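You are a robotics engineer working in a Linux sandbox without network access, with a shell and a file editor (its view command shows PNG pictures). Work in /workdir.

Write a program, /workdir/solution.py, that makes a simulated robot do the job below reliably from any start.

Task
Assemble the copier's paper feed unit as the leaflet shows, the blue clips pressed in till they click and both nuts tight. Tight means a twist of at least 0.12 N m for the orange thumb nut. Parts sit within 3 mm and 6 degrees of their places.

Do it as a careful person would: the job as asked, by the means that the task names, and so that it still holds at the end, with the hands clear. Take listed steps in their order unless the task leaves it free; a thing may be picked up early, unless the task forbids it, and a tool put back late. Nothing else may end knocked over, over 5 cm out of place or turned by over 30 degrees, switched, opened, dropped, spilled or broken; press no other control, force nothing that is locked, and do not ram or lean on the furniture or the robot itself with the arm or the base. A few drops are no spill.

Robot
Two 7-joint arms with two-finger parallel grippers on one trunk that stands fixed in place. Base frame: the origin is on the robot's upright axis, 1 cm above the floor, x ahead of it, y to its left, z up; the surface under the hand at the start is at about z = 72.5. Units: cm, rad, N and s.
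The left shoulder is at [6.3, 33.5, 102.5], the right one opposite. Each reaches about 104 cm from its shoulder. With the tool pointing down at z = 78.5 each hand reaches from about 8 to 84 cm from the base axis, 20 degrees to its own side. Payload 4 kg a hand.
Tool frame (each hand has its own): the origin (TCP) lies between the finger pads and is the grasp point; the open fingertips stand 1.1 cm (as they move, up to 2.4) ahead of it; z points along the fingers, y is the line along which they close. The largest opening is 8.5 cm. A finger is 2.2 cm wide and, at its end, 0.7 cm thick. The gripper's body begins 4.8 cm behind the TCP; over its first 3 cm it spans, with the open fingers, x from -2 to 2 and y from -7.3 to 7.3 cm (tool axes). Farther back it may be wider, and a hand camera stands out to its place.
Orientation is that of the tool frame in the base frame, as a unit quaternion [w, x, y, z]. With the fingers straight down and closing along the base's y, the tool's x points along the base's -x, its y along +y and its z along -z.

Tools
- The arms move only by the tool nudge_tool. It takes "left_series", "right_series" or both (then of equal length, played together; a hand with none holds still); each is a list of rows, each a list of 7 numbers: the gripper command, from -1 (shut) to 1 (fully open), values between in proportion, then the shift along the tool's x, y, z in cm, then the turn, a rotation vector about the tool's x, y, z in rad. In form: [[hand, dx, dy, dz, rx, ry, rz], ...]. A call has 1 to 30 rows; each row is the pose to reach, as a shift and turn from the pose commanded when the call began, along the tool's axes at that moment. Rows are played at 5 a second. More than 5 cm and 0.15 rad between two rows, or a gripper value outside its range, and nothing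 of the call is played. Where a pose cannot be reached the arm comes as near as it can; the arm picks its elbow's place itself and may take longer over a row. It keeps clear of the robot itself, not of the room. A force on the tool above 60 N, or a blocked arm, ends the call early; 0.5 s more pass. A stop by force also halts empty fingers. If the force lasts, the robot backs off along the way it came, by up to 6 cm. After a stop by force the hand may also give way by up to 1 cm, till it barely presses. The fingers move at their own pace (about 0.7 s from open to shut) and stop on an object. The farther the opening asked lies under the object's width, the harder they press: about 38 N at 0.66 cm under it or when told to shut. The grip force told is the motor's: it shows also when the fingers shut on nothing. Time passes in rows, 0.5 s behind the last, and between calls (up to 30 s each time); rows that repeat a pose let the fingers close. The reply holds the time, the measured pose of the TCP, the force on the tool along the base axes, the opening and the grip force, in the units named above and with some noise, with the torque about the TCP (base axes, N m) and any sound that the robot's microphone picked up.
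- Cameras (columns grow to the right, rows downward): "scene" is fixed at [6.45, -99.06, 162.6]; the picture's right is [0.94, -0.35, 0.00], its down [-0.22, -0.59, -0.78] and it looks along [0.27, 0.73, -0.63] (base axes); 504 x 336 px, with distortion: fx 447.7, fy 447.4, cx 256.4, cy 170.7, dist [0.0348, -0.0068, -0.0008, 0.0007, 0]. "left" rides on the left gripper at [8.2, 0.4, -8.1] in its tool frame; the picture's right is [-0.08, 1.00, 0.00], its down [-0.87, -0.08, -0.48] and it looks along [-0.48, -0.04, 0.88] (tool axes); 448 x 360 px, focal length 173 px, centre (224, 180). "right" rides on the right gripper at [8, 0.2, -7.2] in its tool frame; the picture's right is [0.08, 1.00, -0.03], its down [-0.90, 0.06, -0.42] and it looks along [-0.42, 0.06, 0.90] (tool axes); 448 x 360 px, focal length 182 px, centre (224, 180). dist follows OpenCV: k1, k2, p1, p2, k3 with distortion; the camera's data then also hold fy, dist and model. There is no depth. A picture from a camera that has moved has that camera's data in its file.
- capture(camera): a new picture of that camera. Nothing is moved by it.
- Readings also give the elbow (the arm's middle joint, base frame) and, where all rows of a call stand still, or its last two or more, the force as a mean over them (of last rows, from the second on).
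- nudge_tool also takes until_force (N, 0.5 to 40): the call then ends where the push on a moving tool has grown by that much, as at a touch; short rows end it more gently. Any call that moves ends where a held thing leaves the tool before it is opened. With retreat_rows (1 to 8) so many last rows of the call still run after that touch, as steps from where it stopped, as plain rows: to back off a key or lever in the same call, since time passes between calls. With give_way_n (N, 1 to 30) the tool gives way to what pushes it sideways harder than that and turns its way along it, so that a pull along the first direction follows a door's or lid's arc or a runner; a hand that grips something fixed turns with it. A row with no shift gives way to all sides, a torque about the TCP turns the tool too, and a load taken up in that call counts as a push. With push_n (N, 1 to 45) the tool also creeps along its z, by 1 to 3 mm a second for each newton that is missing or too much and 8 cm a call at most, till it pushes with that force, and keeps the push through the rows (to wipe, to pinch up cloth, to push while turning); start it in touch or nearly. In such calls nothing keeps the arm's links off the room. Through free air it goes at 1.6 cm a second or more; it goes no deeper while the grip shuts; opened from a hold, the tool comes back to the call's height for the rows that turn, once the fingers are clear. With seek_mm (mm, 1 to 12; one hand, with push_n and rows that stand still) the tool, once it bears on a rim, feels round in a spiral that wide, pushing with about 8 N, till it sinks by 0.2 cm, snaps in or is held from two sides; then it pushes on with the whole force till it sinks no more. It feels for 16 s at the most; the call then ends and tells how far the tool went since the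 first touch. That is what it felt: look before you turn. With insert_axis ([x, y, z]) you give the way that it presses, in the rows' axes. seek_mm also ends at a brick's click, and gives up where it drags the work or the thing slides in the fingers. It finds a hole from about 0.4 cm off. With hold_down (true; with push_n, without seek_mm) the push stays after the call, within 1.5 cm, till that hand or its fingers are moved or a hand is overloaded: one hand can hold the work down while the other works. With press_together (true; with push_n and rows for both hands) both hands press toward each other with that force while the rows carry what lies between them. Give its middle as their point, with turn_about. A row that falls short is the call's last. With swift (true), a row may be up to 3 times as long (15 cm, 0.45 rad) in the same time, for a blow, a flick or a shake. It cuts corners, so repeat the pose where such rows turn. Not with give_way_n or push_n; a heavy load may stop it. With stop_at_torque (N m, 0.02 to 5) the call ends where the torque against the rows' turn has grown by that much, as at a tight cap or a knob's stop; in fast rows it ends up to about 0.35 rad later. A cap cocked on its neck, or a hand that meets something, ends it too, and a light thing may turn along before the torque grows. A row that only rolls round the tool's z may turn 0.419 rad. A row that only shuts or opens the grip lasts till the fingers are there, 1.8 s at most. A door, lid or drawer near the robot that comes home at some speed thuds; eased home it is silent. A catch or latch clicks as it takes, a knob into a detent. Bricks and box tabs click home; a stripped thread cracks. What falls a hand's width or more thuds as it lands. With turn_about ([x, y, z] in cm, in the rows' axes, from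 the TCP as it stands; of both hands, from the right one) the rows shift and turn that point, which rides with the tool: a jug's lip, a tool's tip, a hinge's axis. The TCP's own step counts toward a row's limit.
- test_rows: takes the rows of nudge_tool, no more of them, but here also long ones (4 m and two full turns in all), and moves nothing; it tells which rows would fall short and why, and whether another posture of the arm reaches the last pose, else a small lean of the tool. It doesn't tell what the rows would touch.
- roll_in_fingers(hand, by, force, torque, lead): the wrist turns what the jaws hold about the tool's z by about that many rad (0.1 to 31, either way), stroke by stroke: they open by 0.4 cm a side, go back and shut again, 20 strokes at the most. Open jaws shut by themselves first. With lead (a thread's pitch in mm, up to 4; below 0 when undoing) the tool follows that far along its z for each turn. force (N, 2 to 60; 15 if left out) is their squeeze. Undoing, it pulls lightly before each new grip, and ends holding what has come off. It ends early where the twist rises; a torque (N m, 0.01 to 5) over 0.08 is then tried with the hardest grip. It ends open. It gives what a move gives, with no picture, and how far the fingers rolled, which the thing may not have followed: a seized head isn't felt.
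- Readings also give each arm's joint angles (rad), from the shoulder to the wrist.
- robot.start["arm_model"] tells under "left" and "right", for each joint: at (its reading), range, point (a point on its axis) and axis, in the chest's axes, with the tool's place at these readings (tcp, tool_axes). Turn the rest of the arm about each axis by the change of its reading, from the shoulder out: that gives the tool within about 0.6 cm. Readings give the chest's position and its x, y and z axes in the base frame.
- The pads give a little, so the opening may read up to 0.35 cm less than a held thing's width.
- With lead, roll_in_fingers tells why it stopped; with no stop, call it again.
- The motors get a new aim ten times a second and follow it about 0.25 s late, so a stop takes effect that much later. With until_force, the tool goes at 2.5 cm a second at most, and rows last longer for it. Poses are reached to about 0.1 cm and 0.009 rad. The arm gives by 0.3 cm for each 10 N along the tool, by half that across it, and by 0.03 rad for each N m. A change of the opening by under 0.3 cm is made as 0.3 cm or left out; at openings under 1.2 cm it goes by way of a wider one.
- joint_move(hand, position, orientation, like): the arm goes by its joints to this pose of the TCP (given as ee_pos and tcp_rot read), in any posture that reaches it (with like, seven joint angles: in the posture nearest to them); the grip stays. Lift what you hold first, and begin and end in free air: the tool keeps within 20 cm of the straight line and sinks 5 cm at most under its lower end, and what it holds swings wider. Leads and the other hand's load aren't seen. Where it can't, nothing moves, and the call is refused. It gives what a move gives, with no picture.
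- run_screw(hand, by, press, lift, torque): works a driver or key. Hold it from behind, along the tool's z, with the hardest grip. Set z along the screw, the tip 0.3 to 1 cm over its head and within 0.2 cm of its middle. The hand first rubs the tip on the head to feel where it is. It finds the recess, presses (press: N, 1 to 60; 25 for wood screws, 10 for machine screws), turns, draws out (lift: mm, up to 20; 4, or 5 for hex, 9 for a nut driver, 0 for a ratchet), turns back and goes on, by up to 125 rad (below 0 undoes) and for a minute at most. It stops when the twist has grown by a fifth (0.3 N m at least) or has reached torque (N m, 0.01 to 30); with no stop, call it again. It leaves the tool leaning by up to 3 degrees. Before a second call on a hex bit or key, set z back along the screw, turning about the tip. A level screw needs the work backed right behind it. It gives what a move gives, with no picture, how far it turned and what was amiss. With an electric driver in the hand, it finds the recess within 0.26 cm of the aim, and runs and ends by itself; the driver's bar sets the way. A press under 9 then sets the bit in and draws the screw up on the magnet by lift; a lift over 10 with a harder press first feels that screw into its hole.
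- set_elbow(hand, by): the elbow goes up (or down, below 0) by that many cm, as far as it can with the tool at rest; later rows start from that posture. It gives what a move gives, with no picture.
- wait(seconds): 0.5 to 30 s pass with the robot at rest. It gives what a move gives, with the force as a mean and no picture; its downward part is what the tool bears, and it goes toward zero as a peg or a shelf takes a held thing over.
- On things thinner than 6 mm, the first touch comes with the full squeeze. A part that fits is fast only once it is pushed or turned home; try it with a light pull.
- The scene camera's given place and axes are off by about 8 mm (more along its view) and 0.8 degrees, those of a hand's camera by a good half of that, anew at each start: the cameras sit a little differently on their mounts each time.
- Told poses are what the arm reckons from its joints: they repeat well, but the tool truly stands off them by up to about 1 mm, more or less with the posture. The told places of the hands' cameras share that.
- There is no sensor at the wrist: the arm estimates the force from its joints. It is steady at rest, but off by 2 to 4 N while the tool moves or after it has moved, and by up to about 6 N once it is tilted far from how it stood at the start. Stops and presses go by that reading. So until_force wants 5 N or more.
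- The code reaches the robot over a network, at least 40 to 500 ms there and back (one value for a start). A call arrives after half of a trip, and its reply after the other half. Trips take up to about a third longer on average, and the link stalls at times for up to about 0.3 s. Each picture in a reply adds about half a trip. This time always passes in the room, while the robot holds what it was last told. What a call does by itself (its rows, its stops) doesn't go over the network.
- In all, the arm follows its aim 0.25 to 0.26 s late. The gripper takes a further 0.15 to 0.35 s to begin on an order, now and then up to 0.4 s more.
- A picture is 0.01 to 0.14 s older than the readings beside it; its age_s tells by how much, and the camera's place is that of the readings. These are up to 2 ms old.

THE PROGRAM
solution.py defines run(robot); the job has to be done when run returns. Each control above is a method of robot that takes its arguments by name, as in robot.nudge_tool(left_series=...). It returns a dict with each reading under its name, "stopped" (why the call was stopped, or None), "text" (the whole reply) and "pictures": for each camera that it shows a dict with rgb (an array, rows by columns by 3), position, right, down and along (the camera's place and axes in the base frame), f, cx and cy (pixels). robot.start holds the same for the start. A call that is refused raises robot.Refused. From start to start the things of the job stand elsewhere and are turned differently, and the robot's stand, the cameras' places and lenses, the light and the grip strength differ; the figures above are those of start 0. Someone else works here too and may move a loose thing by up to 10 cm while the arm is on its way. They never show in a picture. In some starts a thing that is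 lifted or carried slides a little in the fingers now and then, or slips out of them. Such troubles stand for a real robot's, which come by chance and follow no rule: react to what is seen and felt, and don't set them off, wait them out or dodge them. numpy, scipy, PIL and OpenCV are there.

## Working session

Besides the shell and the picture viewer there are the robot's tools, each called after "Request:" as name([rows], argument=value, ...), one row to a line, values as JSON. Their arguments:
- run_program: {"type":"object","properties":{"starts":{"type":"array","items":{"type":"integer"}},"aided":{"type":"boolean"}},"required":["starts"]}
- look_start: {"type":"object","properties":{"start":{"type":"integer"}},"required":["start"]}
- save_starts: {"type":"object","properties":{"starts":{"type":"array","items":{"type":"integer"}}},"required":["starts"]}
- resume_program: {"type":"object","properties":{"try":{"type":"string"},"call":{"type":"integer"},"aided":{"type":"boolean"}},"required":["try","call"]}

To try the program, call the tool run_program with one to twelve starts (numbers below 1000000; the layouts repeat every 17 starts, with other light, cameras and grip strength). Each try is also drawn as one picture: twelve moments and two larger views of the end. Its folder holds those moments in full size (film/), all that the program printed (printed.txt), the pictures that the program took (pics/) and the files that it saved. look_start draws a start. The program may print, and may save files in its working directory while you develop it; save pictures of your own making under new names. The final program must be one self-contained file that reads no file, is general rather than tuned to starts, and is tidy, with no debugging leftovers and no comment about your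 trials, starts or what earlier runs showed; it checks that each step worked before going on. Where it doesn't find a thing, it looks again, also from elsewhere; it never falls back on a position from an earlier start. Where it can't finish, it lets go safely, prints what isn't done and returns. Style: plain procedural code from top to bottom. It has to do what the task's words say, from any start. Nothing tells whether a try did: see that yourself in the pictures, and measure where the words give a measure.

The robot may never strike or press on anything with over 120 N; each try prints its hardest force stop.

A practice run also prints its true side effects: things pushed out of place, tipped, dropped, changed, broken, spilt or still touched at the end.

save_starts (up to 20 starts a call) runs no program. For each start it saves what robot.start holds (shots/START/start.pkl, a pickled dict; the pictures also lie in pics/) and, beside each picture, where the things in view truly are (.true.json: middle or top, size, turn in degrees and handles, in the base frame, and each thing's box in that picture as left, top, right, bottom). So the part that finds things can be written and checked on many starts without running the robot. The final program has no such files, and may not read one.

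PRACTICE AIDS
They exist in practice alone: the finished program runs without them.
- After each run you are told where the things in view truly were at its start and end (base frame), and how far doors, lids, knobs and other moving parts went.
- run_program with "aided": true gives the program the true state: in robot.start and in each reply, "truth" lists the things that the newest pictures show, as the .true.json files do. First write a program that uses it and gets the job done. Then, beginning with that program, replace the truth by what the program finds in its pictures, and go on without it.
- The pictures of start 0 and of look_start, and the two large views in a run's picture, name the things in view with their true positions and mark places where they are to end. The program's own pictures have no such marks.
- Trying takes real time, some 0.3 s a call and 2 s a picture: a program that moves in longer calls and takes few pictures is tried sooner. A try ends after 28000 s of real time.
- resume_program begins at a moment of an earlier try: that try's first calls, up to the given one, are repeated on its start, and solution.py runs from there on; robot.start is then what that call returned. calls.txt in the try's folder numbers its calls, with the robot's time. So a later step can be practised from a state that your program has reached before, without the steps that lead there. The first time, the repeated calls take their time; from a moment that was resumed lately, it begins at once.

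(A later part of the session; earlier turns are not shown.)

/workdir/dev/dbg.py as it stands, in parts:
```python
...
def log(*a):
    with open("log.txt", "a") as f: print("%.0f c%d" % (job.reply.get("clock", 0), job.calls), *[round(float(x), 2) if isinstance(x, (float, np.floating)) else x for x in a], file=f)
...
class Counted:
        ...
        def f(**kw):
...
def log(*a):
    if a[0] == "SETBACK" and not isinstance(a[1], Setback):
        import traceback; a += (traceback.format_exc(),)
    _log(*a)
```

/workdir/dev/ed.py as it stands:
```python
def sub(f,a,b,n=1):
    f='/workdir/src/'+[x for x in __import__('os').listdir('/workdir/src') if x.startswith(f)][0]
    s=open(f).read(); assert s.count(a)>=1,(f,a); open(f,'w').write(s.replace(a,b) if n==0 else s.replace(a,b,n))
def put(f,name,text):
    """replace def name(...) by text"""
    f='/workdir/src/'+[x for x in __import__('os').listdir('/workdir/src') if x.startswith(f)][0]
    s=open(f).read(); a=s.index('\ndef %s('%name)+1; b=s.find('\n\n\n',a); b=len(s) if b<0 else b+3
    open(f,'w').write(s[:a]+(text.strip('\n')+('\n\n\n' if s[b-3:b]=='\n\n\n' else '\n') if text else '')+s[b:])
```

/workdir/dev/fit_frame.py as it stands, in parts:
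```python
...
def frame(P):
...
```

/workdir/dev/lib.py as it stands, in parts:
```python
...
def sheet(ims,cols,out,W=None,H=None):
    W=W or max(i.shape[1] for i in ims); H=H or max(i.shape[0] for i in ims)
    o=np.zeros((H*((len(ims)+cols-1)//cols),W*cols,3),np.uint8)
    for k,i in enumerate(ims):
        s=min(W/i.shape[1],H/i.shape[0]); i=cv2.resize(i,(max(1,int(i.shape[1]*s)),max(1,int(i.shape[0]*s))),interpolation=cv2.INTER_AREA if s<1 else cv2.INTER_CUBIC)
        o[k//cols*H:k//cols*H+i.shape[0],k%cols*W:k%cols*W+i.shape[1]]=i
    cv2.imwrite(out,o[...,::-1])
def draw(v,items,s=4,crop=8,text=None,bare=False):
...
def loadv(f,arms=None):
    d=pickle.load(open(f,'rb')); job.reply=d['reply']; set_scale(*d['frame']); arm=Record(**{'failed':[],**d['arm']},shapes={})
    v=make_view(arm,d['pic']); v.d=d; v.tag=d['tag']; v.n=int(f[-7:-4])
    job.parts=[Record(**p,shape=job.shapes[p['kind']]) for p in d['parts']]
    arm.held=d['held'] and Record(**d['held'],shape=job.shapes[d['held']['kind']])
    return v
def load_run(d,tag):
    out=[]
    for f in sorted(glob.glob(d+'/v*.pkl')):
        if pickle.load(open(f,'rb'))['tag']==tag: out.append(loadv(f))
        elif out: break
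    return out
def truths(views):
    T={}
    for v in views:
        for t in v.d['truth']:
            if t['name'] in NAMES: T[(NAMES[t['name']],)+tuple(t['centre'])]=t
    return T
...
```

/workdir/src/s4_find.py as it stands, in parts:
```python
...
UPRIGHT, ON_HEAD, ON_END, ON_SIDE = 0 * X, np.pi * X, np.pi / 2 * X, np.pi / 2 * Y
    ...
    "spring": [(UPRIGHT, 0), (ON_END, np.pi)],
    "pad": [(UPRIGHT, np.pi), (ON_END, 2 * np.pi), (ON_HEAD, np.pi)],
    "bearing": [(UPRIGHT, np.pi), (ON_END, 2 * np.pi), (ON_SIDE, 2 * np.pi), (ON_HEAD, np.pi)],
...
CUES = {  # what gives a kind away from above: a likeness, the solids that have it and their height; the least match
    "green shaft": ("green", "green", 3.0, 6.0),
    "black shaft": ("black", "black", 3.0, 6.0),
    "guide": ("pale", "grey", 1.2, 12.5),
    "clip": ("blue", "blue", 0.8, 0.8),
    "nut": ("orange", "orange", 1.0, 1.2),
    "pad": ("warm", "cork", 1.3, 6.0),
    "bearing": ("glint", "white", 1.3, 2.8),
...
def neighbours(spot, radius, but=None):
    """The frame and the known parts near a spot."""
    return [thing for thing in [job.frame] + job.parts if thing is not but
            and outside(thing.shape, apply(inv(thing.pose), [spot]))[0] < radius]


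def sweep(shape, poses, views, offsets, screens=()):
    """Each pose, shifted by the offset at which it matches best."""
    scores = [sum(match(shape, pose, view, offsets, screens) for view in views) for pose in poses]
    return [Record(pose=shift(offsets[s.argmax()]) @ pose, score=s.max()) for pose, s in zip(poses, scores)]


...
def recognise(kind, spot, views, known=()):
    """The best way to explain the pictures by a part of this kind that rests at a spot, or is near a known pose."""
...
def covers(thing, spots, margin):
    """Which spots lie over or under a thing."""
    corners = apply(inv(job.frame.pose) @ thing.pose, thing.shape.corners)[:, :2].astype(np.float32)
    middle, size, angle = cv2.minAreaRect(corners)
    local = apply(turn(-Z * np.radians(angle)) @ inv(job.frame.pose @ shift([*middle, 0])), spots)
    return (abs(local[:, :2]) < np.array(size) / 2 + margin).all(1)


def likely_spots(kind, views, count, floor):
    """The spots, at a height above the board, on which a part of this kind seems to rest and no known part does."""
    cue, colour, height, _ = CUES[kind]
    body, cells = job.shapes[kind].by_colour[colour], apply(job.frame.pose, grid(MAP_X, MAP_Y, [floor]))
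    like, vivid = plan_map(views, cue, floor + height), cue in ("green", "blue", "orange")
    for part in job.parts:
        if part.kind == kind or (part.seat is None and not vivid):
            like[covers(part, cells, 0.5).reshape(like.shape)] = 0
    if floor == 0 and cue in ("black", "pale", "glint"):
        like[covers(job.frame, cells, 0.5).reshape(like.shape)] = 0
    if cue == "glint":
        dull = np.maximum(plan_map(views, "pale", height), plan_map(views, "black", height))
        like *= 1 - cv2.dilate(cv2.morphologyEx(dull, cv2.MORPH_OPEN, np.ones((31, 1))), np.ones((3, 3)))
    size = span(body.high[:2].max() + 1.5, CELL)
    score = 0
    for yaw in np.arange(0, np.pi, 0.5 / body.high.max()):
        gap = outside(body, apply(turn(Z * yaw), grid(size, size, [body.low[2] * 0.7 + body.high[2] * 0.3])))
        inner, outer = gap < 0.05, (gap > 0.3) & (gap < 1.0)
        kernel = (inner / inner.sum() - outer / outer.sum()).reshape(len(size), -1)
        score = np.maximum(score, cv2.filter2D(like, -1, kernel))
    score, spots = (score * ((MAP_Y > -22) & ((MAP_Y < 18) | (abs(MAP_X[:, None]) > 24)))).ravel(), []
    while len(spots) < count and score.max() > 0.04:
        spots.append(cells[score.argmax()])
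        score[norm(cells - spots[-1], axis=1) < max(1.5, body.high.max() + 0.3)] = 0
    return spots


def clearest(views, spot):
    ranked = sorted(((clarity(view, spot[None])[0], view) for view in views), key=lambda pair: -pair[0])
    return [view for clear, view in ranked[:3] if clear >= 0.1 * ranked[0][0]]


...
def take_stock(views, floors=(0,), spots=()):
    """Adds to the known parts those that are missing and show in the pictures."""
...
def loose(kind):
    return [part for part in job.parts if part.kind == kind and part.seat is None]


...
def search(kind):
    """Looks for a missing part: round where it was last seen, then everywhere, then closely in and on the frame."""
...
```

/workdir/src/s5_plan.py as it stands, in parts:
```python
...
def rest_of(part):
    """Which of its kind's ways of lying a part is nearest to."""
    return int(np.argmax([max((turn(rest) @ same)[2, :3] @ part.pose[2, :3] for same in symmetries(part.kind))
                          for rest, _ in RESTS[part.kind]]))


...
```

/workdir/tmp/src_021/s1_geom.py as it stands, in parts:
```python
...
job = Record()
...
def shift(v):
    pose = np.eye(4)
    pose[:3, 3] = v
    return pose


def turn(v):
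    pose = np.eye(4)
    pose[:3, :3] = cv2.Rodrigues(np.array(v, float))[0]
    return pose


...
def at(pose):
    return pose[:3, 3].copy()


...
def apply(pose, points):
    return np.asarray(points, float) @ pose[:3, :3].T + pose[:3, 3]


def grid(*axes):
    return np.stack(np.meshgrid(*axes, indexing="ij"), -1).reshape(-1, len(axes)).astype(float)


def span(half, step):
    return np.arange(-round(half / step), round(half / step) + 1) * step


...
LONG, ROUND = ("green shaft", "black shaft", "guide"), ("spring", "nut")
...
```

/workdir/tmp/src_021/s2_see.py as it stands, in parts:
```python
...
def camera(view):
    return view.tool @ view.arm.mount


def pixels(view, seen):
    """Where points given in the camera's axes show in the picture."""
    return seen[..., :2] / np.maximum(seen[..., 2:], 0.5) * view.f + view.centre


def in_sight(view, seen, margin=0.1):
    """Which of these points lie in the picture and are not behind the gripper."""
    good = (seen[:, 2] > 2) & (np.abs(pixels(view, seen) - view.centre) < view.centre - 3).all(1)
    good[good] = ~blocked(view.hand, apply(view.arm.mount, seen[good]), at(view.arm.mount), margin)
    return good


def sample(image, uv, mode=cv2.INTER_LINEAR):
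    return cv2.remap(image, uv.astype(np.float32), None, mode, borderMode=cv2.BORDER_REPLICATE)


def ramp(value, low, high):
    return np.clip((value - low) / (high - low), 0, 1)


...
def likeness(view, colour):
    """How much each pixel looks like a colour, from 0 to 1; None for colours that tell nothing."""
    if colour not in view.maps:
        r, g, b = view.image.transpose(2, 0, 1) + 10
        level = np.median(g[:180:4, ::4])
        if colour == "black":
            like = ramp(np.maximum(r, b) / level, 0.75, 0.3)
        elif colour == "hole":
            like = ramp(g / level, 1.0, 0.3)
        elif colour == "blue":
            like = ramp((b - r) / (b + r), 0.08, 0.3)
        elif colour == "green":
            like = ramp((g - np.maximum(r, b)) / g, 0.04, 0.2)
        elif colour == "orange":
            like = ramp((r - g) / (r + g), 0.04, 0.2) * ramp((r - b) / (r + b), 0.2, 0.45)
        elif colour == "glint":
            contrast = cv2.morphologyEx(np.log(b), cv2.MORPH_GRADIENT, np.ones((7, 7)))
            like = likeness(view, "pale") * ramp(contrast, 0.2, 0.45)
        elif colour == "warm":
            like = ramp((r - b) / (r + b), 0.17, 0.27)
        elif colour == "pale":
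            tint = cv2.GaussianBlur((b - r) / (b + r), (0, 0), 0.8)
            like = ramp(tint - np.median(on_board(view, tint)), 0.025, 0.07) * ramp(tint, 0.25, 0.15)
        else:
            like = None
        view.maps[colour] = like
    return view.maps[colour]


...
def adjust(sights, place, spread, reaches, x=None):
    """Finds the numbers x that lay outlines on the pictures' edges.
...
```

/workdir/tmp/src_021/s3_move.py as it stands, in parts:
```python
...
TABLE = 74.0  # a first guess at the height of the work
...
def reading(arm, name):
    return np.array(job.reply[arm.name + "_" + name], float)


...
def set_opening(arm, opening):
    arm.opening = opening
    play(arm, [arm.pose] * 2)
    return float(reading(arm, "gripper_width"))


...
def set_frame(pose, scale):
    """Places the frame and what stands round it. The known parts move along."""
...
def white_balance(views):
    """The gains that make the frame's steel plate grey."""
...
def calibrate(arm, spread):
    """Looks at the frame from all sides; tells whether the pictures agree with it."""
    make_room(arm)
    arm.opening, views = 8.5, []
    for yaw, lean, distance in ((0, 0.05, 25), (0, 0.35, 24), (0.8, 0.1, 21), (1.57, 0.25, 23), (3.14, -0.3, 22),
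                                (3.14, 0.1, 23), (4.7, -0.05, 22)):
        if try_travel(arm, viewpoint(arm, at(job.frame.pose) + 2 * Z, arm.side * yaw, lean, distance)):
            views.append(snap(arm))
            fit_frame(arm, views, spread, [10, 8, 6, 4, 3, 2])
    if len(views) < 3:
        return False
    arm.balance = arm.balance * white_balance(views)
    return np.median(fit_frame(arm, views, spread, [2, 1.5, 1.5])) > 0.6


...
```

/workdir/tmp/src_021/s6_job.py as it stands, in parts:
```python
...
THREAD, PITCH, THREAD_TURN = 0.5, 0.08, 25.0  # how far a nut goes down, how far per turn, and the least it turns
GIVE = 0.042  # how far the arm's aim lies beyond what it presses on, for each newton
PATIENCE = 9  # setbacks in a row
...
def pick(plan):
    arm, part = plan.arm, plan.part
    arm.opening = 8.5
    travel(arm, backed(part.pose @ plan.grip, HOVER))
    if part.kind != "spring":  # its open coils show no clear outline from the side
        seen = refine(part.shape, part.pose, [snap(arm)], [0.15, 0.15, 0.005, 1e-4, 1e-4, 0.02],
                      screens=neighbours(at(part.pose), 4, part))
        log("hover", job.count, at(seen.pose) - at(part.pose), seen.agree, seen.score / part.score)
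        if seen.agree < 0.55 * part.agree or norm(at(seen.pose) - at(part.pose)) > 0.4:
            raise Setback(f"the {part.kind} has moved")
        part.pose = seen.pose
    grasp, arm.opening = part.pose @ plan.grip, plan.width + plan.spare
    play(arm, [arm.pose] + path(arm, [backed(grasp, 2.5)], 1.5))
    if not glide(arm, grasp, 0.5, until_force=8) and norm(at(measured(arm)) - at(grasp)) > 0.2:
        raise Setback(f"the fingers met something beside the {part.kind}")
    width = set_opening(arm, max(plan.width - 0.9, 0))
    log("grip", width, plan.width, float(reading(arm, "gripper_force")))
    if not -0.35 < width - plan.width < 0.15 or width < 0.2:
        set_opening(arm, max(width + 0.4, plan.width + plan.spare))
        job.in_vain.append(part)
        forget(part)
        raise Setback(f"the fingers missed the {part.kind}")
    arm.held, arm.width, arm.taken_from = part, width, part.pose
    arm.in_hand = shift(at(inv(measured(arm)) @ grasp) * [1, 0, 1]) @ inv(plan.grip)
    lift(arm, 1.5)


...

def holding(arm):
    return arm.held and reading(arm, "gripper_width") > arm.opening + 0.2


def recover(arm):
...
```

```bash
cd /workdir/dev && cat dbg.py x8.py lib.py ed.py t_ff.py pics.py rep.sh x11.py t_plan.py t_rec.py
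```

```text
import pickle, time
np.set_printoptions(suppress=True, linewidth=170, precision=3)
job.count = 0
job.tag = ""
def log(*a):
    with open("log.txt", "a") as f: print("%.0f c%d" % (job.reply.get("clock", 0), job.calls), *[round(float(x), 2) if isinstance(x, (float, np.floating)) else x for x in a], file=f)
def snap(arm):
    r = job.robot.capture(camera=arm.name)
    job.count += 1
    job.truth = r.get("truth") or []
    pickle.dump(dict(pic=r["pictures"][arm.name], truth=job.truth, tag=job.tag, reply={k: v for k, v in job.reply.items() if k not in ("pictures", "truth")},
                     arm={k: v for k, v in vars(arm).items() if k not in ("held", "shapes")}, frame=(job.frame.pose, job.scale),
                     held=arm.held and {k: v for k, v in vars(arm.held).items() if k not in ("shape", "views")},
                     parts=[{k: v for k, v in vars(p).items() if k not in ("shape", "views")} for p in job.parts]), open("v%03d.pkl" % job.count, "wb"))
    v = make_view(arm, r["pictures"][arm.name]); v.n = job.count
    return v
job.calls = 0
class Counted:
    def __init__(self, robot): self.r = robot; self.start = robot.start; self.Refused = robot.Refused
    def __getattr__(self, name):
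        def f(**kw):
            job.calls += 1
            r = getattr(self.r, name)(**kw)
            if name in ("nudge_tool", "roll_in_fingers", "wait", "joint_move"):
                h = kw.get("hand") or ("left" if "left_series" in kw else "right")
                opts = {k: v for k, v in kw.items() if "series" not in k}
                extra = {k: v for k, v in r.items() if v and not k.startswith(("left_", "right_", "chest")) and "joints allow" not in k and k not in ("text", "clock", "pictures", "truth") and not k.startswith("stopped ")}
                if "as was asked" in extra.get("stopped", ""): extra["stopped"] = "touch"
                with open("moves.txt", "a") as o:
                    print(job.calls, r.get("clock"), h[0], name[:5], len(kw.get(h + "_series", [])), opts or "", np.round(apply(inv(job.frame.pose), r[h + "_ee_pos"]), 2), "F", r[h + "_wrist_force"], "w", r[h + "_gripper_width"], r[h + "_gripper_force"], "q", np.round(r[h + "_joint angles"], 1).tolist(), "E", round(r[h + "_elbow"][2]), extra or "", file=o)
            elif name == "test_rows" and "fall short" in r["text"]:
                with open("moves.txt", "a") as o: print(job.calls, "test", r["text"][:170], file=o)
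            return r
        return f

def checkpoint(tag):
    job.tag = tag
    log("==", tag, "cpu", round(time.process_time()))
NAMES={'pad spring':'spring','cork separation pad':'pad','white bearing':'bearing','green pick roller shaft':'green shaft','black transport roller shaft':'black shaft','paper guide':'guide','blue bearing clip':'clip','orange thumb nut':'nut'}
def truly(p):
    mid = apply(p.pose, (p.shape.low + p.shape.high) / 2)
    ts = [t for t in job.truth if NAMES.get(t["name"]) == p.kind]
    if not ts: return "T?"
    t = min(ts, key=lambda t: norm(t["centre"] - mid))
    return "T%s t%d" % ((t["centre"] - mid).round(1).tolist(), t["tilt"])
_survey, _run = survey, run
def survey():
    tag, job.tag = job.tag, "survey"; _survey(); job.tag = tag
def run(robot):
    _run(Counted(robot))
    log("END", [k for k in SEATS if open_seats(k)])
    if "extra" in globals(): extra()
def peek(arm):
    snap(arm)
    return [(t["name"][:6], np.round(apply(inv(job.frame.pose), t["centre"]), 1).tolist(), int(t["yaw"]), int(t["tilt"])) for t in job.truth if ("nut" in t["name"] and norm(t["centre"] - at(arm.pose)) < 6) or "guide" in t["name"]]
_log = log
def log(*a):
    if a[0] == "SETBACK" and not isinstance(a[1], Setback):
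        import traceback; a += (traceback.format_exc(),)
    _log(*a)

# drop injection
_series, _follow = series, follow
job.drop = None
_rng = None
def follow(arm, corners):
    global _rng
    _rng = _rng or np.random.default_rng(int(abs(job.frame.pose[0, 3]) * 1e4))
    if arm.held and _rng.random() < (0.4 if arm.held.kind in LONG + ("spring", "pad") else 0.17) and norm(at(corners[-1]) - at(arm.pose)) > 5:
        n = min(len(path(arm, corners)), 21)
        job.drop = int(_rng.integers(0, max(n - 3, 1)))
        log("INJECT", arm.held.kind, job.drop, n)
    return _follow(arm, corners)
def series(arm, poses):
    s = _series(arm, poses)
    if job.drop is not None:
        rows = s[arm.name + "_series"]
        rows += [list(rows[-1]) for _ in range(6)]
        for r in rows[job.drop:job.drop + 4]: r[0] = (arm.width + 1.2) / 4.25 - 1
        job.drop = None
    return s
_advance = advance
def advance(kind):
    if kind == "nut" and not hasattr(job, "refound"):
        job.refound, job.frame_known = True, False; log("INJECT refind")
    _advance(kind)
import os; os.environ['OPENBLAS_NUM_THREADS']='1'
import glob,pickle,json,time,sys
for _f in sorted(glob.glob('/workdir/src/s*.py')): exec(compile(open(_f).read(),_f,'exec'))
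np.set_printoptions(suppress=True,linewidth=170,precision=3)
def sheet(ims,cols,out,W=None,H=None):
    W=W or max(i.shape[1] for i in ims); H=H or max(i.shape[0] for i in ims)
    o=np.zeros((H*((len(ims)+cols-1)//cols),W*cols,3),np.uint8)
    for k,i in enumerate(ims):
        s=min(W/i.shape[1],H/i.shape[0]); i=cv2.resize(i,(max(1,int(i.shape[1]*s)),max(1,int(i.shape[0]*s))),interpolation=cv2.INTER_AREA if s<1 else cv2.INTER_CUBIC)
        o[k//cols*H:k//cols*H+i.shape[0],k%cols*W:k%cols*W+i.shape[1]]=i
    cv2.imwrite(out,o[...,::-1])
def draw(v,items,s=4,crop=8,text=None,bare=False):
    im=cv2.resize(np.clip(v.image,0,255).astype(np.uint8),None,fx=s,fy=s,interpolation=cv2.INTER_CUBIC); allp=[]
    if bare: v=Record(**{**vars(v),'hand':make_shape([box('black',90,91,90,91,90,91)],10)})
    for shape,pose in items:
        e=outline(shape,v,inv(camera(v))@pose); allp.append(pixels(v,apply(inv(camera(v))@pose,shape.corners)))
        for p,k in zip(e.uv,e.rim): cv2.circle(im,tuple(np.round(((p+.5)*s-.5)*16).astype(int)),16,(255,0,0) if k else (0,255,0),-1,cv2.LINE_AA,4)
    if crop and allp:
        p=np.vstack(allp); lo=np.clip(p.min(0)-crop,0,[440,350]); hi=np.maximum(p.max(0)+crop,lo+8); im=im[int(lo[1]*s):int(hi[1]*s),int(lo[0]*s):int(hi[0]*s)]
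    im=im[::-1,::-1].copy()
    if text: cv2.putText(im,text,(2,int(im.shape[1]/14)),0,im.shape[1]/450,(255,0,255),max(1,int(im.shape[1]/250)),cv2.LINE_AA)
    return im
def q2T(p,q):
    M=shift(p); M[:3,:3]=Rotation.from_quat(np.roll(q,-1)).as_matrix(); return M
NAMES={'pad spring':'spring','cork separation pad':'pad','white bearing':'bearing','green pick roller shaft':'green shaft','black transport roller shaft':'black shaft','paper guide':'guide','blue bearing clip':'clip','orange thumb nut':'nut'}
def set_scale(pose,s):
    if abs(getattr(job,'_s',0)-s)>1e-3:
        job._s=s; set_frame(pose,s)
        job.shapes={k:make_shape(v,0.25 if 'shaft' in k or k=='guide' else 0.14,s) for k,v in part_solids().items()}
    job.frame.pose=job.room.pose=job.fixtures.pose=pose
def loadv(f,arms=None):
    d=pickle.load(open(f,'rb')); job.reply=d['reply']; set_scale(*d['frame']); arm=Record(**{'failed':[],**d['arm']},shapes={})
    v=make_view(arm,d['pic']); v.d=d; v.tag=d['tag']; v.n=int(f[-7:-4])
    job.parts=[Record(**p,shape=job.shapes[p['kind']]) for p in d['parts']]
    arm.held=d['held'] and Record(**d['held'],shape=job.shapes[d['held']['kind']])
    return v
def load_run(d,tag):
    out=[]
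    for f in sorted(glob.glob(d+'/v*.pkl')):
        if pickle.load(open(f,'rb'))['tag']==tag: out.append(loadv(f))
        elif out: break
    return out
def truths(views):
    T={}
    for v in views:
        for t in v.d['truth']:
            if t['name'] in NAMES: T[(NAMES[t['name']],)+tuple(t['centre'])]=t
    return T
def log(*a): print(*a)
job.in_vain=[]; job.setbacks=0
job.parts=[]
def sub(f,a,b,n=1):
    f='/workdir/src/'+[x for x in __import__('os').listdir('/workdir/src') if x.startswith(f)][0]
    s=open(f).read(); assert s.count(a)>=1,(f,a); open(f,'w').write(s.replace(a,b) if n==0 else s.replace(a,b,n))
def put(f,name,text):
    """replace def name(...) by text"""
    f='/workdir/src/'+[x for x in __import__('os').listdir('/workdir/src') if x.startswith(f)][0]
    s=open(f).read(); a=s.index('\ndef %s('%name)+1; b=s.find('\n\n\n',a); b=len(s) if b<0 else b+3
    open(f,'w').write(s[:a]+(text.strip('\n')+('\n\n\n' if s[b-3:b]=='\n\n\n' else '\n') if text else '')+s[b:])
from lib import *
for d,n0 in (('021_start5',156),('021_start15',190),('021_start11',195)):
    out=[]
    for n in range(n0,n0+7):
        v=loadv('../runs/%s/v%03d.pkl'%(d,n)); a,p=spot_frame(v,TABLE)
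        x,ag=adjust([(v,frame_outline)],lambda x:[inv(camera(v))@job.frame.pose@shift(x)],[.3]*3,[4,3,2,1.5])
        out.append('%.2f(%.0f)/%.2f'%(a,norm(at(p)-at(job.frame.pose)),ag[0]))
    print(d,*out)
from lib import *
ims=[]
for a in sys.argv[1:]:
    d,ns=a.split(':'); R,s=d.split('_')
    for n in ns.split(','):
        im=np.asarray(pickle.load(open('/workdir/runs/%03d_start%s/v%03d.pkl'%(int(R),s,int(n)),'rb'))['pic']['rgb'])[::-1,::-1].copy()[90:]
        cv2.putText(im,d+':'+n,(3,14),0,.5,(255,0,255),1); ims.append(im)
sheet(ims,min(len(ims),3),'/workdir/tmp/a.png')
#!/bin/bash
# rep.sh RUN : short report
cd /workdir/runs
for d in $1_start*; do
  echo "$d: $(tail -1 $d/log.txt | cut -c1-60) moves $(grep -c 'plan move' $d/log.txt) minElbow $(grep -o ' E [0-9]*' $d/moves.txt | sort -k2n | head -1) $(grep -o 'hardest press[^,}]*' $d/moves.txt | tail -1) rings $(grep -c ' ring ' $d/log.txt) slid $(grep -c SLID $d/log.txt)"
  grep -h -E "INJECT|SETBACK|contorted| now " $d/log.txt | cut -c1-110 | head -${2:-8} | sed 's/^/    /'
  echo "    rolls $(grep ' roll ' $d/log.txt | awk '{printf "%s%s ", $4, (/rose/?"!":(/too hard/?"h":(/None None/?"":"?")))}')"
done

def run(robot):
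    set_up(Counted(robot)); find_frame()
    take_stock(look_closely(apply(job.frame.pose, [0, -11, 0]), 22, 0.25))
    def pad(arm):
        snap(arm); return job.count, [(apply(inv(job.frame.pose), t["centre"]).round(2), t["yaw"], t["tilt"]) for t in job.truth if "cork" in t["name"]]
    for k in range(2):
        part = inspect(loose("pad")[0])
        target = job.frame.pose @ shift([10.5, -9.5, 0.28])
        plan = plan_move(part, [(target, 0)], PINCHES["pad"][1:], [0]) or plan_move(part, [(part.pose, 0)], PINCHES["pad"][1:], [0]); arm = plan.arm
        arm.opening = plan.width + 1
        grasp = part.pose @ plan.grip
        travel(arm, backed(grasp, 3)); glide(arm, grasp, 0.5)
        for under in (-0.3, 0.1, 0.45, 0.9):
            w = set_opening(arm, plan.width - under)
            log("under", under, w, float(reading(arm, "gripper_force")), reading(arm, "wrist_force"), at(inv(job.frame.pose) @ measured(arm)), pad(arm))
        set_opening(arm, plan.width + 1); glide(arm, backed(grasp, 5))
        if k == 0:
            part = inspect(loose("pad")[0])
            plan = plan_move(part, [(target, 0)], PINCHES["pad"][:1], [0]); pick(plan); set_down(plan.arm, plan.target)
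from lib import *
class R:
    Refused=KeyError
    def test_rows(s,**k): return dict(text='')
import lib; lib.make_room=lambda a:0; lib.log=lambda *a:0
for d in sys.argv[1:]:
    V=load_run(d,'survey'); T=truths(V); job.parts=[]; t=time.time()
    c=d+'/stock.pkl'
    if os.path.exists(c): job.parts=[Record(**p,shape=job.shapes[p['kind']]) for p in pickle.load(open(c,'rb'))]
    else: take_stock(V); pickle.dump([{k:v for k,v in vars(p).items() if k!='shape'} for p in job.parts],open(c,'wb'))
    job.robot=R(); job.setbacks=0; job.arms=[V[-1].arm,V[0].arm]
    for a in job.arms: a.pose=a.home; job.reply[a.name+'_joint angles']=[0]*7
    out=[]; t=time.time()
    for p in sorted(job.parts,key=lambda p:list(SEATS).index(p.kind)):
        s=[]
        for k in range(6):
            plan=rest_of(p)==0 and plan_move(p,[(s_,0) for s_ in open_seats(p.kind)],PINCHES[p.kind][:1],[0,-.2,.2])
            if plan: p.pose=plan.target; p.seat=min(SEATS[p.kind], key=lambda seat: norm(at(seat_pose(seat) - plan.target))); break
            r=rest_of(p); plan=plan_righting(p) or plan_shifting(p)
            if not plan: s.append('STUCK%d@%s'%(r,apply(inv(job.frame.pose),at(p.pose)).round())); break
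            p0=p.pose; p.pose=plan.target; s.append('%d>%d%s(%.1f,%.1f)'%(r,rest_of(p),plan.arm.name[0],bend(plan.arm,p0@plan.grip),bend(plan.arm,p.pose@plan.grip)))
        if s: out.append(p.kind+':'+' '.join(s))
    print(d[8:],len(job.parts),'%.0fs'%(time.time()-t),' | '.join(out),flush=True)
from lib import *
# t_rec.py kind run:n (last view of the pair)
kind=sys.argv[1]; ims=[]
for a in sys.argv[2:]:
    d,ns=a.split(':'); R,s=d.split('_')
    for n in ns.split(','):
        V=[loadv('/workdir/runs/%03d_start%s/v%03d.pkl'%(int(R),s,int(n)-k)) for k in (1,0)]
        mid=np.mean([apply(camera(v),[0,-3,15]) for v in V],0)
        p=min(loose(kind),key=lambda p:norm(at(p.pose)-mid)); forget(p)
        f=recognise(kind,below(at(p.pose)),V,[p.pose])
        T=min([t for k,t in truths(V).items() if k[0]==kind],key=lambda t:norm(t['centre']-at(f.pose)),default=None)
        print(a,n,'before',rest_of(p),'%.1f'%p.score,'now',rest_of(f),'%.1f %.2f'%(f.score,f.agree),at(f.pose),T and (T['centre'],T['yaw'],T['tilt']))
        for v in V:
            ims+=[draw(v,[(f.shape,f.pose)],8)]
            P=apply(inv(camera(v)),at(f.pose)); uv=pixels(v,P); h=2.6*v.f/P[2]
            ims+=[cv2.warpAffine(np.asarray(v.d['pic']['rgb']),np.array([[-h/125,0,uv[0]+h],[0,-h/125,uv[1]+h]]),(250,250),flags=cv2.INTER_CUBIC|cv2.WARP_INVERSE_MAP)]
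sheet(ims,4,'/workdir/tmp/a.png',250,250)
```

```bash
cd /workdir/dev && cat > e_.py <<'EOF'
from ed import *
put('s2','spot_frame','''
def frame_guesses(view, height):
    """Poses in which the frame's walls would explain the black patches of a picture from afar."""
    dark = np.r_[grid([-9.2, 9.2], span(4, 1), [1.5]), grid([-9.2, 9.2], [-3.9, -0.8, 0.8, 3.9], [3.7]),
                 grid([-2.1, 2.1], [-3.2, -2.6, -2.0, -1.4], [1.4])]
    light = np.r_[grid(span(4, 2), [1.5, 3.5], [0.6]), grid([-9.2, 9.2], [-7.5, 8.5], [0]),
                  grid([-14.5, 14.5, -4.6, 4.6], [-3.5, -1.5], [0.6])]
    shade = cv2.GaussianBlur(likeness(view, "black"), (0, 0), 1.2)
    spots = grid(np.arange(25, 90, 0.6), span(36, 0.6), [height])
    spots = spots[in_sight(view, apply(inv(camera(view)), spots), 1.0)]
    guesses = []
    for yaw in -np.pi / 2 + span(0.56, 0.07):
        a, b = (sample(shade, pixels(view, apply(inv(camera(view)), apply(turn(Z * yaw), p) + spots[:, None]))).mean(1)
                for p in (dark, light))
        guesses.append(Record(pose=shift(spots[(a - b).argmax()]) @ turn(Z * yaw), score=(a - b).max()))
    return guesses


def spot_frame(view, height):
    """Finds the frame, anywhere or near where it last stood; gives how well it agrees, and its pose."""
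    nearby = [job.frame.pose @ turn(Z * yaw) for yaw in span(0.2, 0.04)]
    found = []
    for guesses in (frame_guesses(view, height),
                    sweep(job.frame.shape, nearby, [view], grid(span(5, 0.2), span(5, 0.2), [0]), job.parts)):
        for guess in sorted(guesses, key=lambda guess: -guess.score)[:3]:
            def pose(x):
                return shift(x[:3]) @ guess.pose @ turn(Z * x[3])
            x, agree = adjust([(view, frame_outline)], lambda x: [inv(camera(view)) @ pose(x)], [1, 1, 2, 0.1],
                              [6, 5, 4, 3, 2, 1.5])
            found.append((agree[0], pose(x)))
    return max(found, key=lambda f: f[0])
''')
EOF
python e_.py && cat > t_ff.py <<'EOF'
from lib import *
rng=np.random.default_rng(0)
for d,n0 in (('021_start5',156),('021_start15',190),('021_start11',195)):
    out=[]
    for n in range(n0,n0+7):
        v=loadv('../runs/%s/v%03d.pkl'%(d,n)); true=job.frame.pose
        set_frame(true@shift([*rng.uniform(-3,3,2),0])@turn(Z*rng.uniform(-.1,.1)),job.scale)
        t=time.time(); a,p=spot_frame(v,TABLE)
        out.append('%.2f(%.1f)'%(a,norm(at(p)-at(true))))
    print(d,*out,time.time()-t)
v=loadv('../runs/021_start5/v003.pkl'); print(at(job.frame.pose),spot_frame(v,TABLE))
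EOF
python t_ff.py
```

```text
021_start5 0.07(36.0) 0.64(1.5) 0.81(0.1) 0.74(0.1) 0.17(24.9) 0.45(4.4) 0.79(0.3) 0.6879894733428955
021_start15 0.04(30.4) 0.91(0.2) 0.92(0.2) 0.92(0.2) 0.55(0.7) 0.10(1.0) 0.80(0.2) 0.888359785079956
021_start11 0.90(0.1) 0.22(1.6) 0.74(0.8) 0.75(0.8) 0.83(0.2) 0.51(1.9) 0.74(0.1) 0.8222615718841553
[-40.   0.  80.] (np.float64(0.9196891191709845), array([[ 0.028,  1.   ,  0.   , 46.023],
       [-1.   ,  0.028,  0.   , 10.802],
       [ 0.   ,  0.   ,  1.   , 74.219],
       [ 0.   ,  0.   ,  0.   ,  1.   ]]))
```

```bash
cd /workdir/dev && cat > e_.py <<'EOF'
from ed import *
sub('s3','''    arm.balance = arm.balance * white_balance(views)
''','''    if not job.parts:
        arm.balance = arm.balance * white_balance(views)
''')
sub('s6','GIVE = 0.042','GIVE = 0.047')
EOF
python e_.py; for s in 13 7; do echo == $s; grep -n -A26 "INJECT pad" ../runs/021_start$s/log.txt | grep -v "stock [bcgns]" | cut -c1-190 | head -30; done
```

```text
== 13
29:178 c127 INJECT pad 0 4
30-181 c128 SETBACK the pad slipped
31-184 c130 == pad cpu 34
32-193 c142 stock pad [8.8, 8.6, 8.5] 0
33-199 c148 inspect pad 42 ([3.62, -8.98, 0.58], 0, 30, 12.4, 0.73, 'T[-0.0, 0.0, 0.1] t34')
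34-199 c149 plan move pad right 3.69 [-0.    0.    2.41] [ 0.033  0.248 -0.    -0.579] [54.056 -9.493 77.217 -0.138 -0.239  0.    -1.122]
35-202 c151 hover 43 [-0.051  0.004  0.001] 0.57 0.87
36-207 c154 grip 2.71 3.69 6.4
37-209 c155 SETBACK the fingers missed the pad
38-210 c156 == pad cpu 37
39-217 c168 stock pad [10.5, 10.3, 3.9] 0
40-224 c174 inspect pad 49 ([3.65, -8.9, 0.6], 0, 30, 12.3, 0.74, 'T[-0.0, 0.1, 0.1] t32')
41-224 c175 plan move pad right 3.69 [ 0.   -0.    2.41] [ 0.042  0.247 -0.    -0.586] [54.063 -9.497 77.219 -0.136 -0.236  0.    -1.12 ]
42-227 c177 hover 50 [-0.015 -0.012  0.   ] 0.55 0.85
43-233 c180 grip 2.61 3.69 0.1
44-235 c181 SETBACK the fingers missed the pad
45-236 c182 == pad cpu 40
51-285 c238 stock pad [10.1, 9.9, 3.0] 0
53-316 c244 inspect pad 70 ([4.7, -7.77, 0.21], 0, 0, 11.2, 0.68, 'T[-0.0, 0.0, 0.1] t0')
54-316 c245 plan move pad right 3.69 [-0.    -0.     2.102] [ 0.     0.    -0.    -0.502] [54.624 -9.821 77.    -0.    -0.     0.    -0.454]
55-320 c247 hover 71 [-0.038  0.013  0.   ] 0.68 0.91
== 7
32:210 c168 INJECT pad 0 4
33-213 c169 SETBACK the pad slipped
34-216 c171 == pad cpu 39
35-224 c183 stock pad [10.4, 10.3, 5.1] 0
36-234 c190 inspect pad 55 ([3.85, -10.08, 1.01], 0, 0, 8.2, 0.57, 'T[0.0, 0.0, 0.1] t0')
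37-239 c192 plan fit left [-0.     0.     2.025] [ 0.    -0.     0.     0.836] [ 0.    -0.     0.     0.996]
38-243 c194 hover 56 [ 0.051  0.017 -0.   ] 0.62 1.27
39-249 c197 grip 1.68 1.67 51.3
40:251 c198 INJECT pad 0 3
41-254 c199 SETBACK the pad slipped
42-257 c201 == pad cpu 42
43-265 c213 stock pad [7.5, 7.3, 4.4] 0
44-275 c220 inspect pad 62 ([3.9, -9.28, 0.67], 0, 39, 6.3, 0.66, 'T[0.1, 0.0, 0.1] t46')
45-275 c221 plan move pad right 3.72 [-0.6   -0.     2.333] [ 0.004  0.251 -0.    -0.775] [37.044 -7.236 77.16   0.377  0.218 -0.     1.672]
46-277 c223 hover 63 [-0.058  0.181  0.   ] 0.43 0.93
47-283 c226 grip 2.73 3.72 5.7
48-285 c227 SETBACK the fingers missed the pad
49-287 c228 == pad cpu 44
55-330 c284 stock pad [5.3, 4.9, 2.6] 1
57-376 c310 stock pad [6.7, 6.6, 6.5, 6.4, 5.0, 3.1] 1
58-376 c310 SETBACK no pad is to be seen
59-376 c310 == pad cpu 78
65-432 c366 stock pad [5.5, 5.2, 3.1] 1
```

```bash
cd /workdir/dev && python t_rec.py pad 21_13:42,70 21_7:62 && sed -n 55,90p ../runs/021_start13/log.txt | grep -v "stock [bcgns]" | cut -c1-170
```

```text
21_13:42,70 42 before 0 8.8 now 0 12.4 0.73 [58.336 -3.817 75.2  ] ([58.3, -3.8, 75.3], -96.0, 34)
21_13:42,70 70 before 0 10.1 now 0 11.2 0.68 [59.417 -5.029 74.829] ([59.4, -5.0, 74.9], -91.0, 0)
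21_7:62 62 before 0 7.5 now 0 6.3 0.66 [39.044 -0.915 75.185] ([39.1, -0.9, 75.3], -95.0, 46)
320 c247 hover 71 [-0.038  0.013  0.   ] 0.68 0.91
325 c250 grip 2.71 3.69 7.2
327 c251 SETBACK the fingers missed the pad
329 c252 == pad cpu 68
375 c308 stock pad [10.9, 10.8, 3.0] 0
406 c314 inspect pad 91 ([4.51, -7.85, 0.18], 0, 0, 10.7, 0.66, 'T[0.0, 0.0, 0.1] t0')
406 c315 plan move pad right 3.69 [-0.   -0.    2.41] [-0.005 -0.25   0.    -0.592] [54.108 -9.523 77.233 -0.125 -0.217  0.    -1.106]
408 c317 hover 92 [0.011 0.006 0.   ] 0.69 0.86
414 c320 grip 2.84 3.69 1.8
416 c321 SETBACK the fingers missed the pad
417 c322 == pad cpu 96
468 c378 stock pad [11.1, 11.0, 3.1] 0
498 c384 inspect pad 112 ([4.13, -7.2, 0.18], 0, 0, 10.5, 0.67, 'T[0.0, 0.0, 0.1] t0')
498 c385 plan move pad right 3.69 [0.    0.    2.102] [ 0.     0.    -0.    -0.501] [54.624 -9.821 77.     0.     0.    -0.    -0.454]
501 c387 hover 113 [-0.044  0.021  0.   ] 0.7 0.97
506 c390 grip 2.77 3.69 6.5
508 c391 SETBACK the fingers missed the pad
509 c392 == pad cpu 123
557 c448 stock pad [10.5, 10.2, 3.0] 1
```

View /workdir/tmp/a.png

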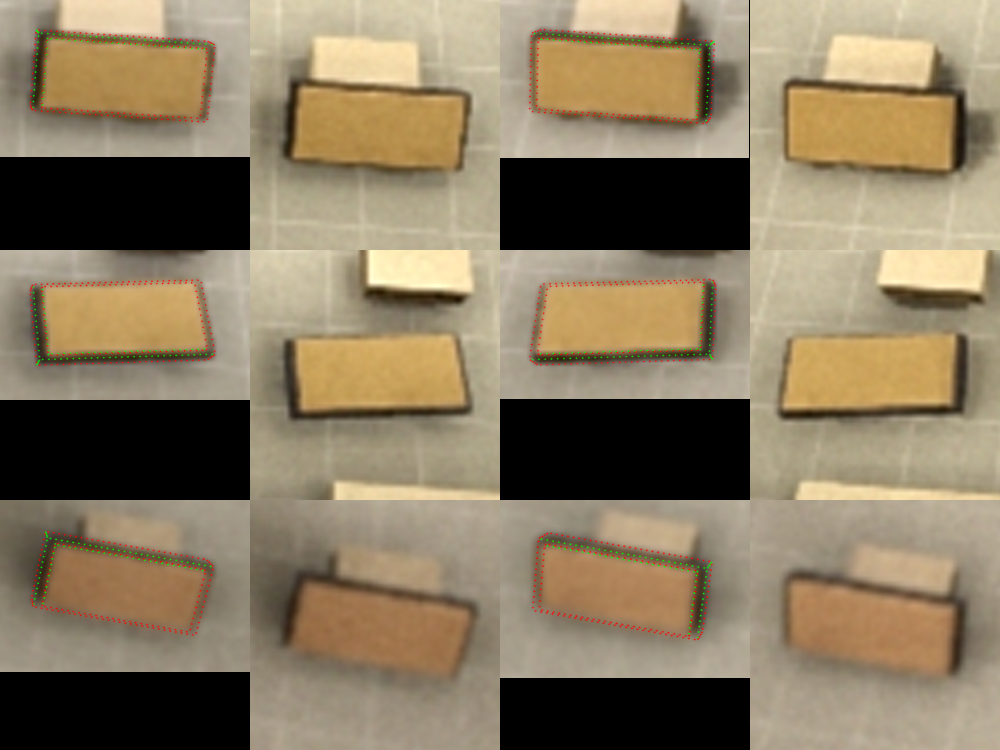

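```bash
cd /workdir/dev && cat > e_.py <<'EOF'
from ed import *
sub('s6','''    width = set_opening(arm, max(plan.width - 0.9, 0))
''','''    squeeze = 0.15 if part.kind == "pad" and plan.width > 3 else 0.9  # end to end, the pad would buckle
    width = set_opening(arm, max(plan.width - squeeze, 0))
''')
put('s6','holding','''
def holding(arm):
    return arm.held and abs(reading(arm, "gripper_width") - arm.width) < 0.25
''')
sub('s4','''    "pad": [(UPRIGHT, np.pi), (ON_END, 2 * np.pi), (ON_HEAD, np.pi)],''','''    "pad": [(UPRIGHT, np.pi), (0.65 * X, 2 * np.pi), (ON_END, 2 * np.pi), (ON_HEAD, np.pi)],''')
sub('s2','''        elif colour == "warm":
            like = ramp((r - b) / (r + b), 0.17, 0.27)
''','''        elif colour == "warm or black":
            like = np.maximum(ramp((r - b) / (r + b), 0.17, 0.27), likeness(view, "black"))
''')
sub('s4','"pad": ("warm",','"pad": ("warm or black",')
sub('s4','''    if floor == 0 and cue in ("black", "pale", "glint"):
        like[covers(job.frame, cells, 0.5).reshape(like.shape)] = 0
''','''    if floor == 0 and not vivid:
        like[covers(job.frame, cells, 0.5).reshape(like.shape)] = 0
    if floor > 0 and kind not in LONG:
        like[~covers(job.frame, cells, 1.5).reshape(like.shape)] = 0
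''')
EOF
python e_.py; cat t_stock.py; python t_rec.py pad 21_13:42,70 21_7:62,55
```

```text
from lib import *
import lib; lib.log=lambda *a:0
for d in sys.argv[1:]:
    V=load_run(d,'survey'); T=truths(V); job.parts=[]; t=time.time()
    take_stock(V)
    bad=[]
    for p in job.parts:
        mid=apply(p.pose,(p.shape.low+p.shape.high)/2)
        ts=[t_ for k,t_ in T.items() if k[0]==p.kind]
        e=min([norm(t_['centre']-mid) for t_ in ts],default=99)
        if e>0.3: bad.append((p.kind,round(e,2),round(p.score,1)))
    print(d[8:],len(job.parts),'%.0fs'%(time.time()-t),bad,flush=True)
21_13:42,70 42 before 0 8.8 now 1 12.7 0.72 [58.321 -3.816 75.213] ([58.3, -3.8, 75.3], -96.0, 34)
21_13:42,70 70 before 0 10.1 now 0 11.2 0.68 [59.417 -5.029 74.829] ([59.4, -5.0, 74.9], -91.0, 0)
21_7:62,55 62 before 1 7.5 now 1 6.2 0.64 [39.054 -0.909 75.186] ([39.1, -0.9, 75.3], -95.0, 46)
21_7:62,55 55 before 0 10.4 now 1 8.4 0.49 [38.139 -0.797 75.578] ([38.3, -0.8, 75.6], -95.0, 0)
```

```bash
cd /workdir/dev && cat > e_.py <<'EOF'
from ed import *
sub('s4','''(UPRIGHT, np.pi), (0.65 * X, 2 * np.pi), (ON_END''','''(UPRIGHT, np.pi), (ON_END''')
EOF
python e_.py; cd ../runs; python - <<'EOF'
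import glob,re,ast,collections
S=collections.defaultdict(list)
for f in sorted(glob.glob('0[12]*/log.txt')):
    if f<'014': continue
    for l in open(f):
        m=re.search(r' inspect ([a-z ]+) \d+ (\(.*\))',l)
        if m:
            t=ast.literal_eval(m[2]); 
            if 'T[' in t[-1] and max(map(abs,ast.literal_eval(t[-1][1:t[-1].index(']')+1])))<0.6: S[m[1]].append((t[-3],f[:-8]))
for k,v in S.items(): print(k,len(v),sorted(v)[:5],'med',sorted(v)[len(v)//2][0])
EOF
for d in 01[4-8]* 021*; do grep -m1 "stock pad" $d/log.txt | cut -d' ' -f5- | tr '\n' ' '; done
```

```text
spring 34 [(1.1, '021_start13'), (1.7, '014_start13'), (1.9, '015_start6'), (1.9, '017_start9'), (2.0, '017_start11')] med 2.9
pad 44 [(5.9, '021_start7'), (6.3, '021_start7'), (7.5, '015_start7'), (7.8, '015_start7'), (7.8, '015_start7')] med 10.4
bearing 133 [(3.7, '015_start6'), (4.4, '015_start7'), (4.4, '017_start11'), (4.6, '017_start9'), (4.7, '017_start11')] med 6.5
green shaft 41 [(7.7, '017_start12'), (8.8, '018_start3'), (9.5, '018_start4'), (9.6, '017_start11'), (9.7, '017_start9')] med 11.6
black shaft 43 [(8.0, '015_start7'), (9.1, '015_start999009'), (9.2, '015_start6'), (9.3, '018_start4'), (9.7, '014_start1')] med 11.7
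clip 329 [(0.9, '015_start7'), (1.2, '015_start6'), (1.4, '015_start6'), (1.6, '015_start6'), (1.7, '015_start6')] med 5.9
guide 46 [(14.0, '020_start10'), (14.4, '020_start10'), (15.7, '020_start4'), (16.0, '020_start3'), (16.5, '020_start3')] med 34.6
nut 51 [(1.5, '018_start0'), (1.8, '015_start6'), (1.9, '015_start6'), (2.0, '015_start7'), (2.1, '018_start0')] med 3.0
[12.9, 2.7, 12.9] 0 [10.7, 10.6, 2.6] 0 [9.2, 10.2, 7.3] 0 [12.4, 3.6, 9.5] 0 [9.8, 2.0, 6.3] 0 [11.7, 5.5, 5.6] 0 [9.7, 2.0, 11.0] 0 [12.9, 7.1, 7.0] 0 [11.9, 3.9, 5.2] 0 [9.6, 4.0, 1.4] 0 [9.1, 2.3, 9.1] 0 [12.4, 3.1, 0.1] 0 [9.8, 11.2, 2.4] 0 [9.7, 5.5, 7.0] 0 [9.7, 6.7, 1.8] 0 [9.2, 9.0, 6.6] 0 [8.7, 5.7, -0.5] 0 [11.4, 11.1, 2.2] 0 [10.9, 8.5, 2.8] 0 [9.4, 7.8, 2.3] 0 [13.3, 12.4, 2.5] 0 [10.0, 9.5, 1.8] 0 [10.2, 6.3, 3.6] 0 [12.0, 10.6, 8.3] 0 [8.1, 7.1, 2.4] 0 [10.0, 8.5, 2.6] 0 [9.3, 9.3, 4.9] 0 [9.7, 8.9, 8.9] 0 [11.7, 2.0, 1.9] 0 [10.3, 9.8, 2.0] 0 [7.7, 7.3, 2.3] 0 [11.5, 5.0, 4.5] 0 
```

```bash
cd /workdir/dev && cat > t_pad.py <<'EOF'
from lib import *
import lib
def lg(*a):
    if a[1]=='pad': print(d[8:],a[2:],end=' ',flush=True)
lib.log=lg
for k in ('bearing','spring'): CUES.pop(k)
for d in sys.argv[1:]:
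    V=load_run(d,'survey'); job.parts=[]; take_stock(V)
EOF
(python t_pad.py ../runs/017* ../runs/018* > /tmp/o1 &  python t_pad.py ../runs/021* ../runs/015* >/tmp/o2; wait); cat /tmp/o1 /tmp/o2
```

```text
017_start10 ([9.7, 7.0, 4.0], 0) 017_start11 ([9.2, 9.0, 3.1], 0) 017_start12 ([8.7, 6.6, 2.0], 0) 017_start14 ([11.1, 6.0, 1.6], 0) 017_start16 ([10.9, 8.5, -0.3], 0) 017_start9 ([9.4, 8.7, 7.8], 0) 018_start0 ([12.4, 2.4, 1.6], 0) 018_start1 ([9.5, 5.8, 2.1], 0) 018_start2 ([10.2, 6.3, 2.8], 0) 018_start3 ([12.0, 3.2, 2.5], 0) 018_start4 ([7.1, 2.2, 2.1], 0) 018_start5 ([10.0, 4.9, 1.0], 0) 021_start11 ([9.3, 9.3, 2.7], 0) 021_start13 ([8.9, 3.5, 3.2], 0) 021_start15 ([11.7, 2.3, -1.1], 0) 021_start5 ([9.8, 6.1, 5.4], 0) 021_start7 ([7.3, 2.5, -0.1], 0) 021_start8 ([11.5, 5.0, 4.5], 0) 015_start1 ([9.7, 5.8, 2.2], 0) 015_start1001 ([12.9, 7.1, 7.0], 0) 015_start3 ([11.9, 5.1, 2.5], 0) 015_start6 ([8.7, 4.0, 1.4], 0) 015_start7 ([9.1, 2.0, 0.1], 0) 015_start999009 ([12.0, 7.3, 1.9], 0) 
```

```bash
cd /workdir/dev && cat > e_.py <<'EOF'
from ed import *
sub('s4','"cork", 1.3, 6.0)','"cork", 1.3, 5.0)')
EOF
python e_.py; grep -n -A22 "INJECT spring" ../runs/021_start8/log.txt | cut -c1-150 | head -30; cat > t_sp.py <<'EOF'
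from lib import *
V=[loadv('../runs/021_start8/v%03d.pkl'%n) for n in range(60,68)]
T=[t for k,t in truths(V).items() if k[0]=='spring']; print(T, [apply(inv(job.frame.pose),t['centre']) for t in T], loose('spring'))
kind='spring'
likely=[spot for floor in (0.6,2.2,3.8,5.4) for spot in likely_spots(kind,V,3,floor)]
t=time.time()
F=[recognise(kind,s,clearest(V,s)) for s in [*likely,*apply(job.frame.pose,grid(span(12,2),span(6,2),[.3]))]]
print(time.time()-t)
F.sort(key=lambda f:-f.score); ims=[]
for f in F[:6]:
    print(apply(inv(job.frame.pose),at(f.pose)),rest_of(f),f.score,f.agree,len(neighbours(at(f.pose),.25)))
    ims+=[draw(v,[(f.shape,f.pose)],8,20) for v in clearest(V,at(f.pose))[:2]]
sheet(ims,4,'/workdir/tmp/a.png',220,220)
EOF
python t_sp.py
```

```text
13:132 c116 INJECT spring 8 14
14-137 c117 SETBACK the spring slipped
15-140 c119 == spring cpu 36
16-148 c131 stock spring [2.9, 0.0, -1.7] 1
17-194 c187 stock green shaft [13.8, 13.7, 13.0] 0
18-194 c187 stock black shaft [14.9, -8.2, -9.9] 0
19-194 c187 stock guide [41.0, 2.8, 2.3] 0
20-194 c187 stock clip [8.3, 8.2, 7.6, 7.1, 7.1, 6.7] 0
21-194 c187 stock nut [3.2, 2.8, 0.5, -0.2] 0
22-194 c187 stock pad [11.7, 7.1, 6.1] 0
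23-194 c187 stock bearing [7.9, 6.7, 6.4, 6.2, -1.3, -2.6] 0
24-194 c187 stock spring [-0.7, -1.4, -2.3] 1
25-245 c213 stock spring [4.5, 4.5, 4.1, 3.2, 2.7, 2.5] 0
26-258 c219 inspect spring 69 ([19.73, -9.55, 0.27], 1, 90, -1.3, 0.4, 'T[4.0, 20.5, 0.9] t0')
27-258 c219 SETBACK the spring is not where it was
28-260 c220 == spring cpu 75
29-266 c232 stock spring [0.9, 0.0, -0.8] 1
30-312 c288 stock green shaft [14.8, 14.7, 13.7] 0
31-312 c288 stock black shaft [14.3, -8.3, -8.4] 0
32-312 c288 stock guide [41.2, 2.9, 2.4] 0
33-312 c288 stock clip [8.1, 8.0, 8.0, 7.3, 7.1, 6.9] 0
34-312 c288 stock nut [3.0, 2.9, 0.6, -0.1] 0
35-312 c288 stock pad [11.5, 6.4, 6.2] 0
[{'name': 'pad spring', 'centre': [45.6, -2.1, 75.1], 'size': [1.3, 1.3, 1.1], 'yaw': 138.0, 'tilt': 0, 'foot_top_z': [74.5, 75.6]}] [array([-0.345, -3.908,  1.199])] []
9.129016160964966
[ 1.92  -1.52   1.402] 1 3.2432015 0.41629974963308297 1
[9.005 2.972 1.315] 1 2.4660063 0.30880503144654087 1
[9.046 3.855 2.169] 1 2.1698368 0.6173103087388802 1
[9.035 0.731 2.281] 1 1.879374 0.49137880986937593 1
[9.006 4.644 2.099] 1 1.8203655 0.4950248756218905 1
[ 9.022 -3.826  1.7  ] 1 1.6400417 0.3234013605442177 1
```

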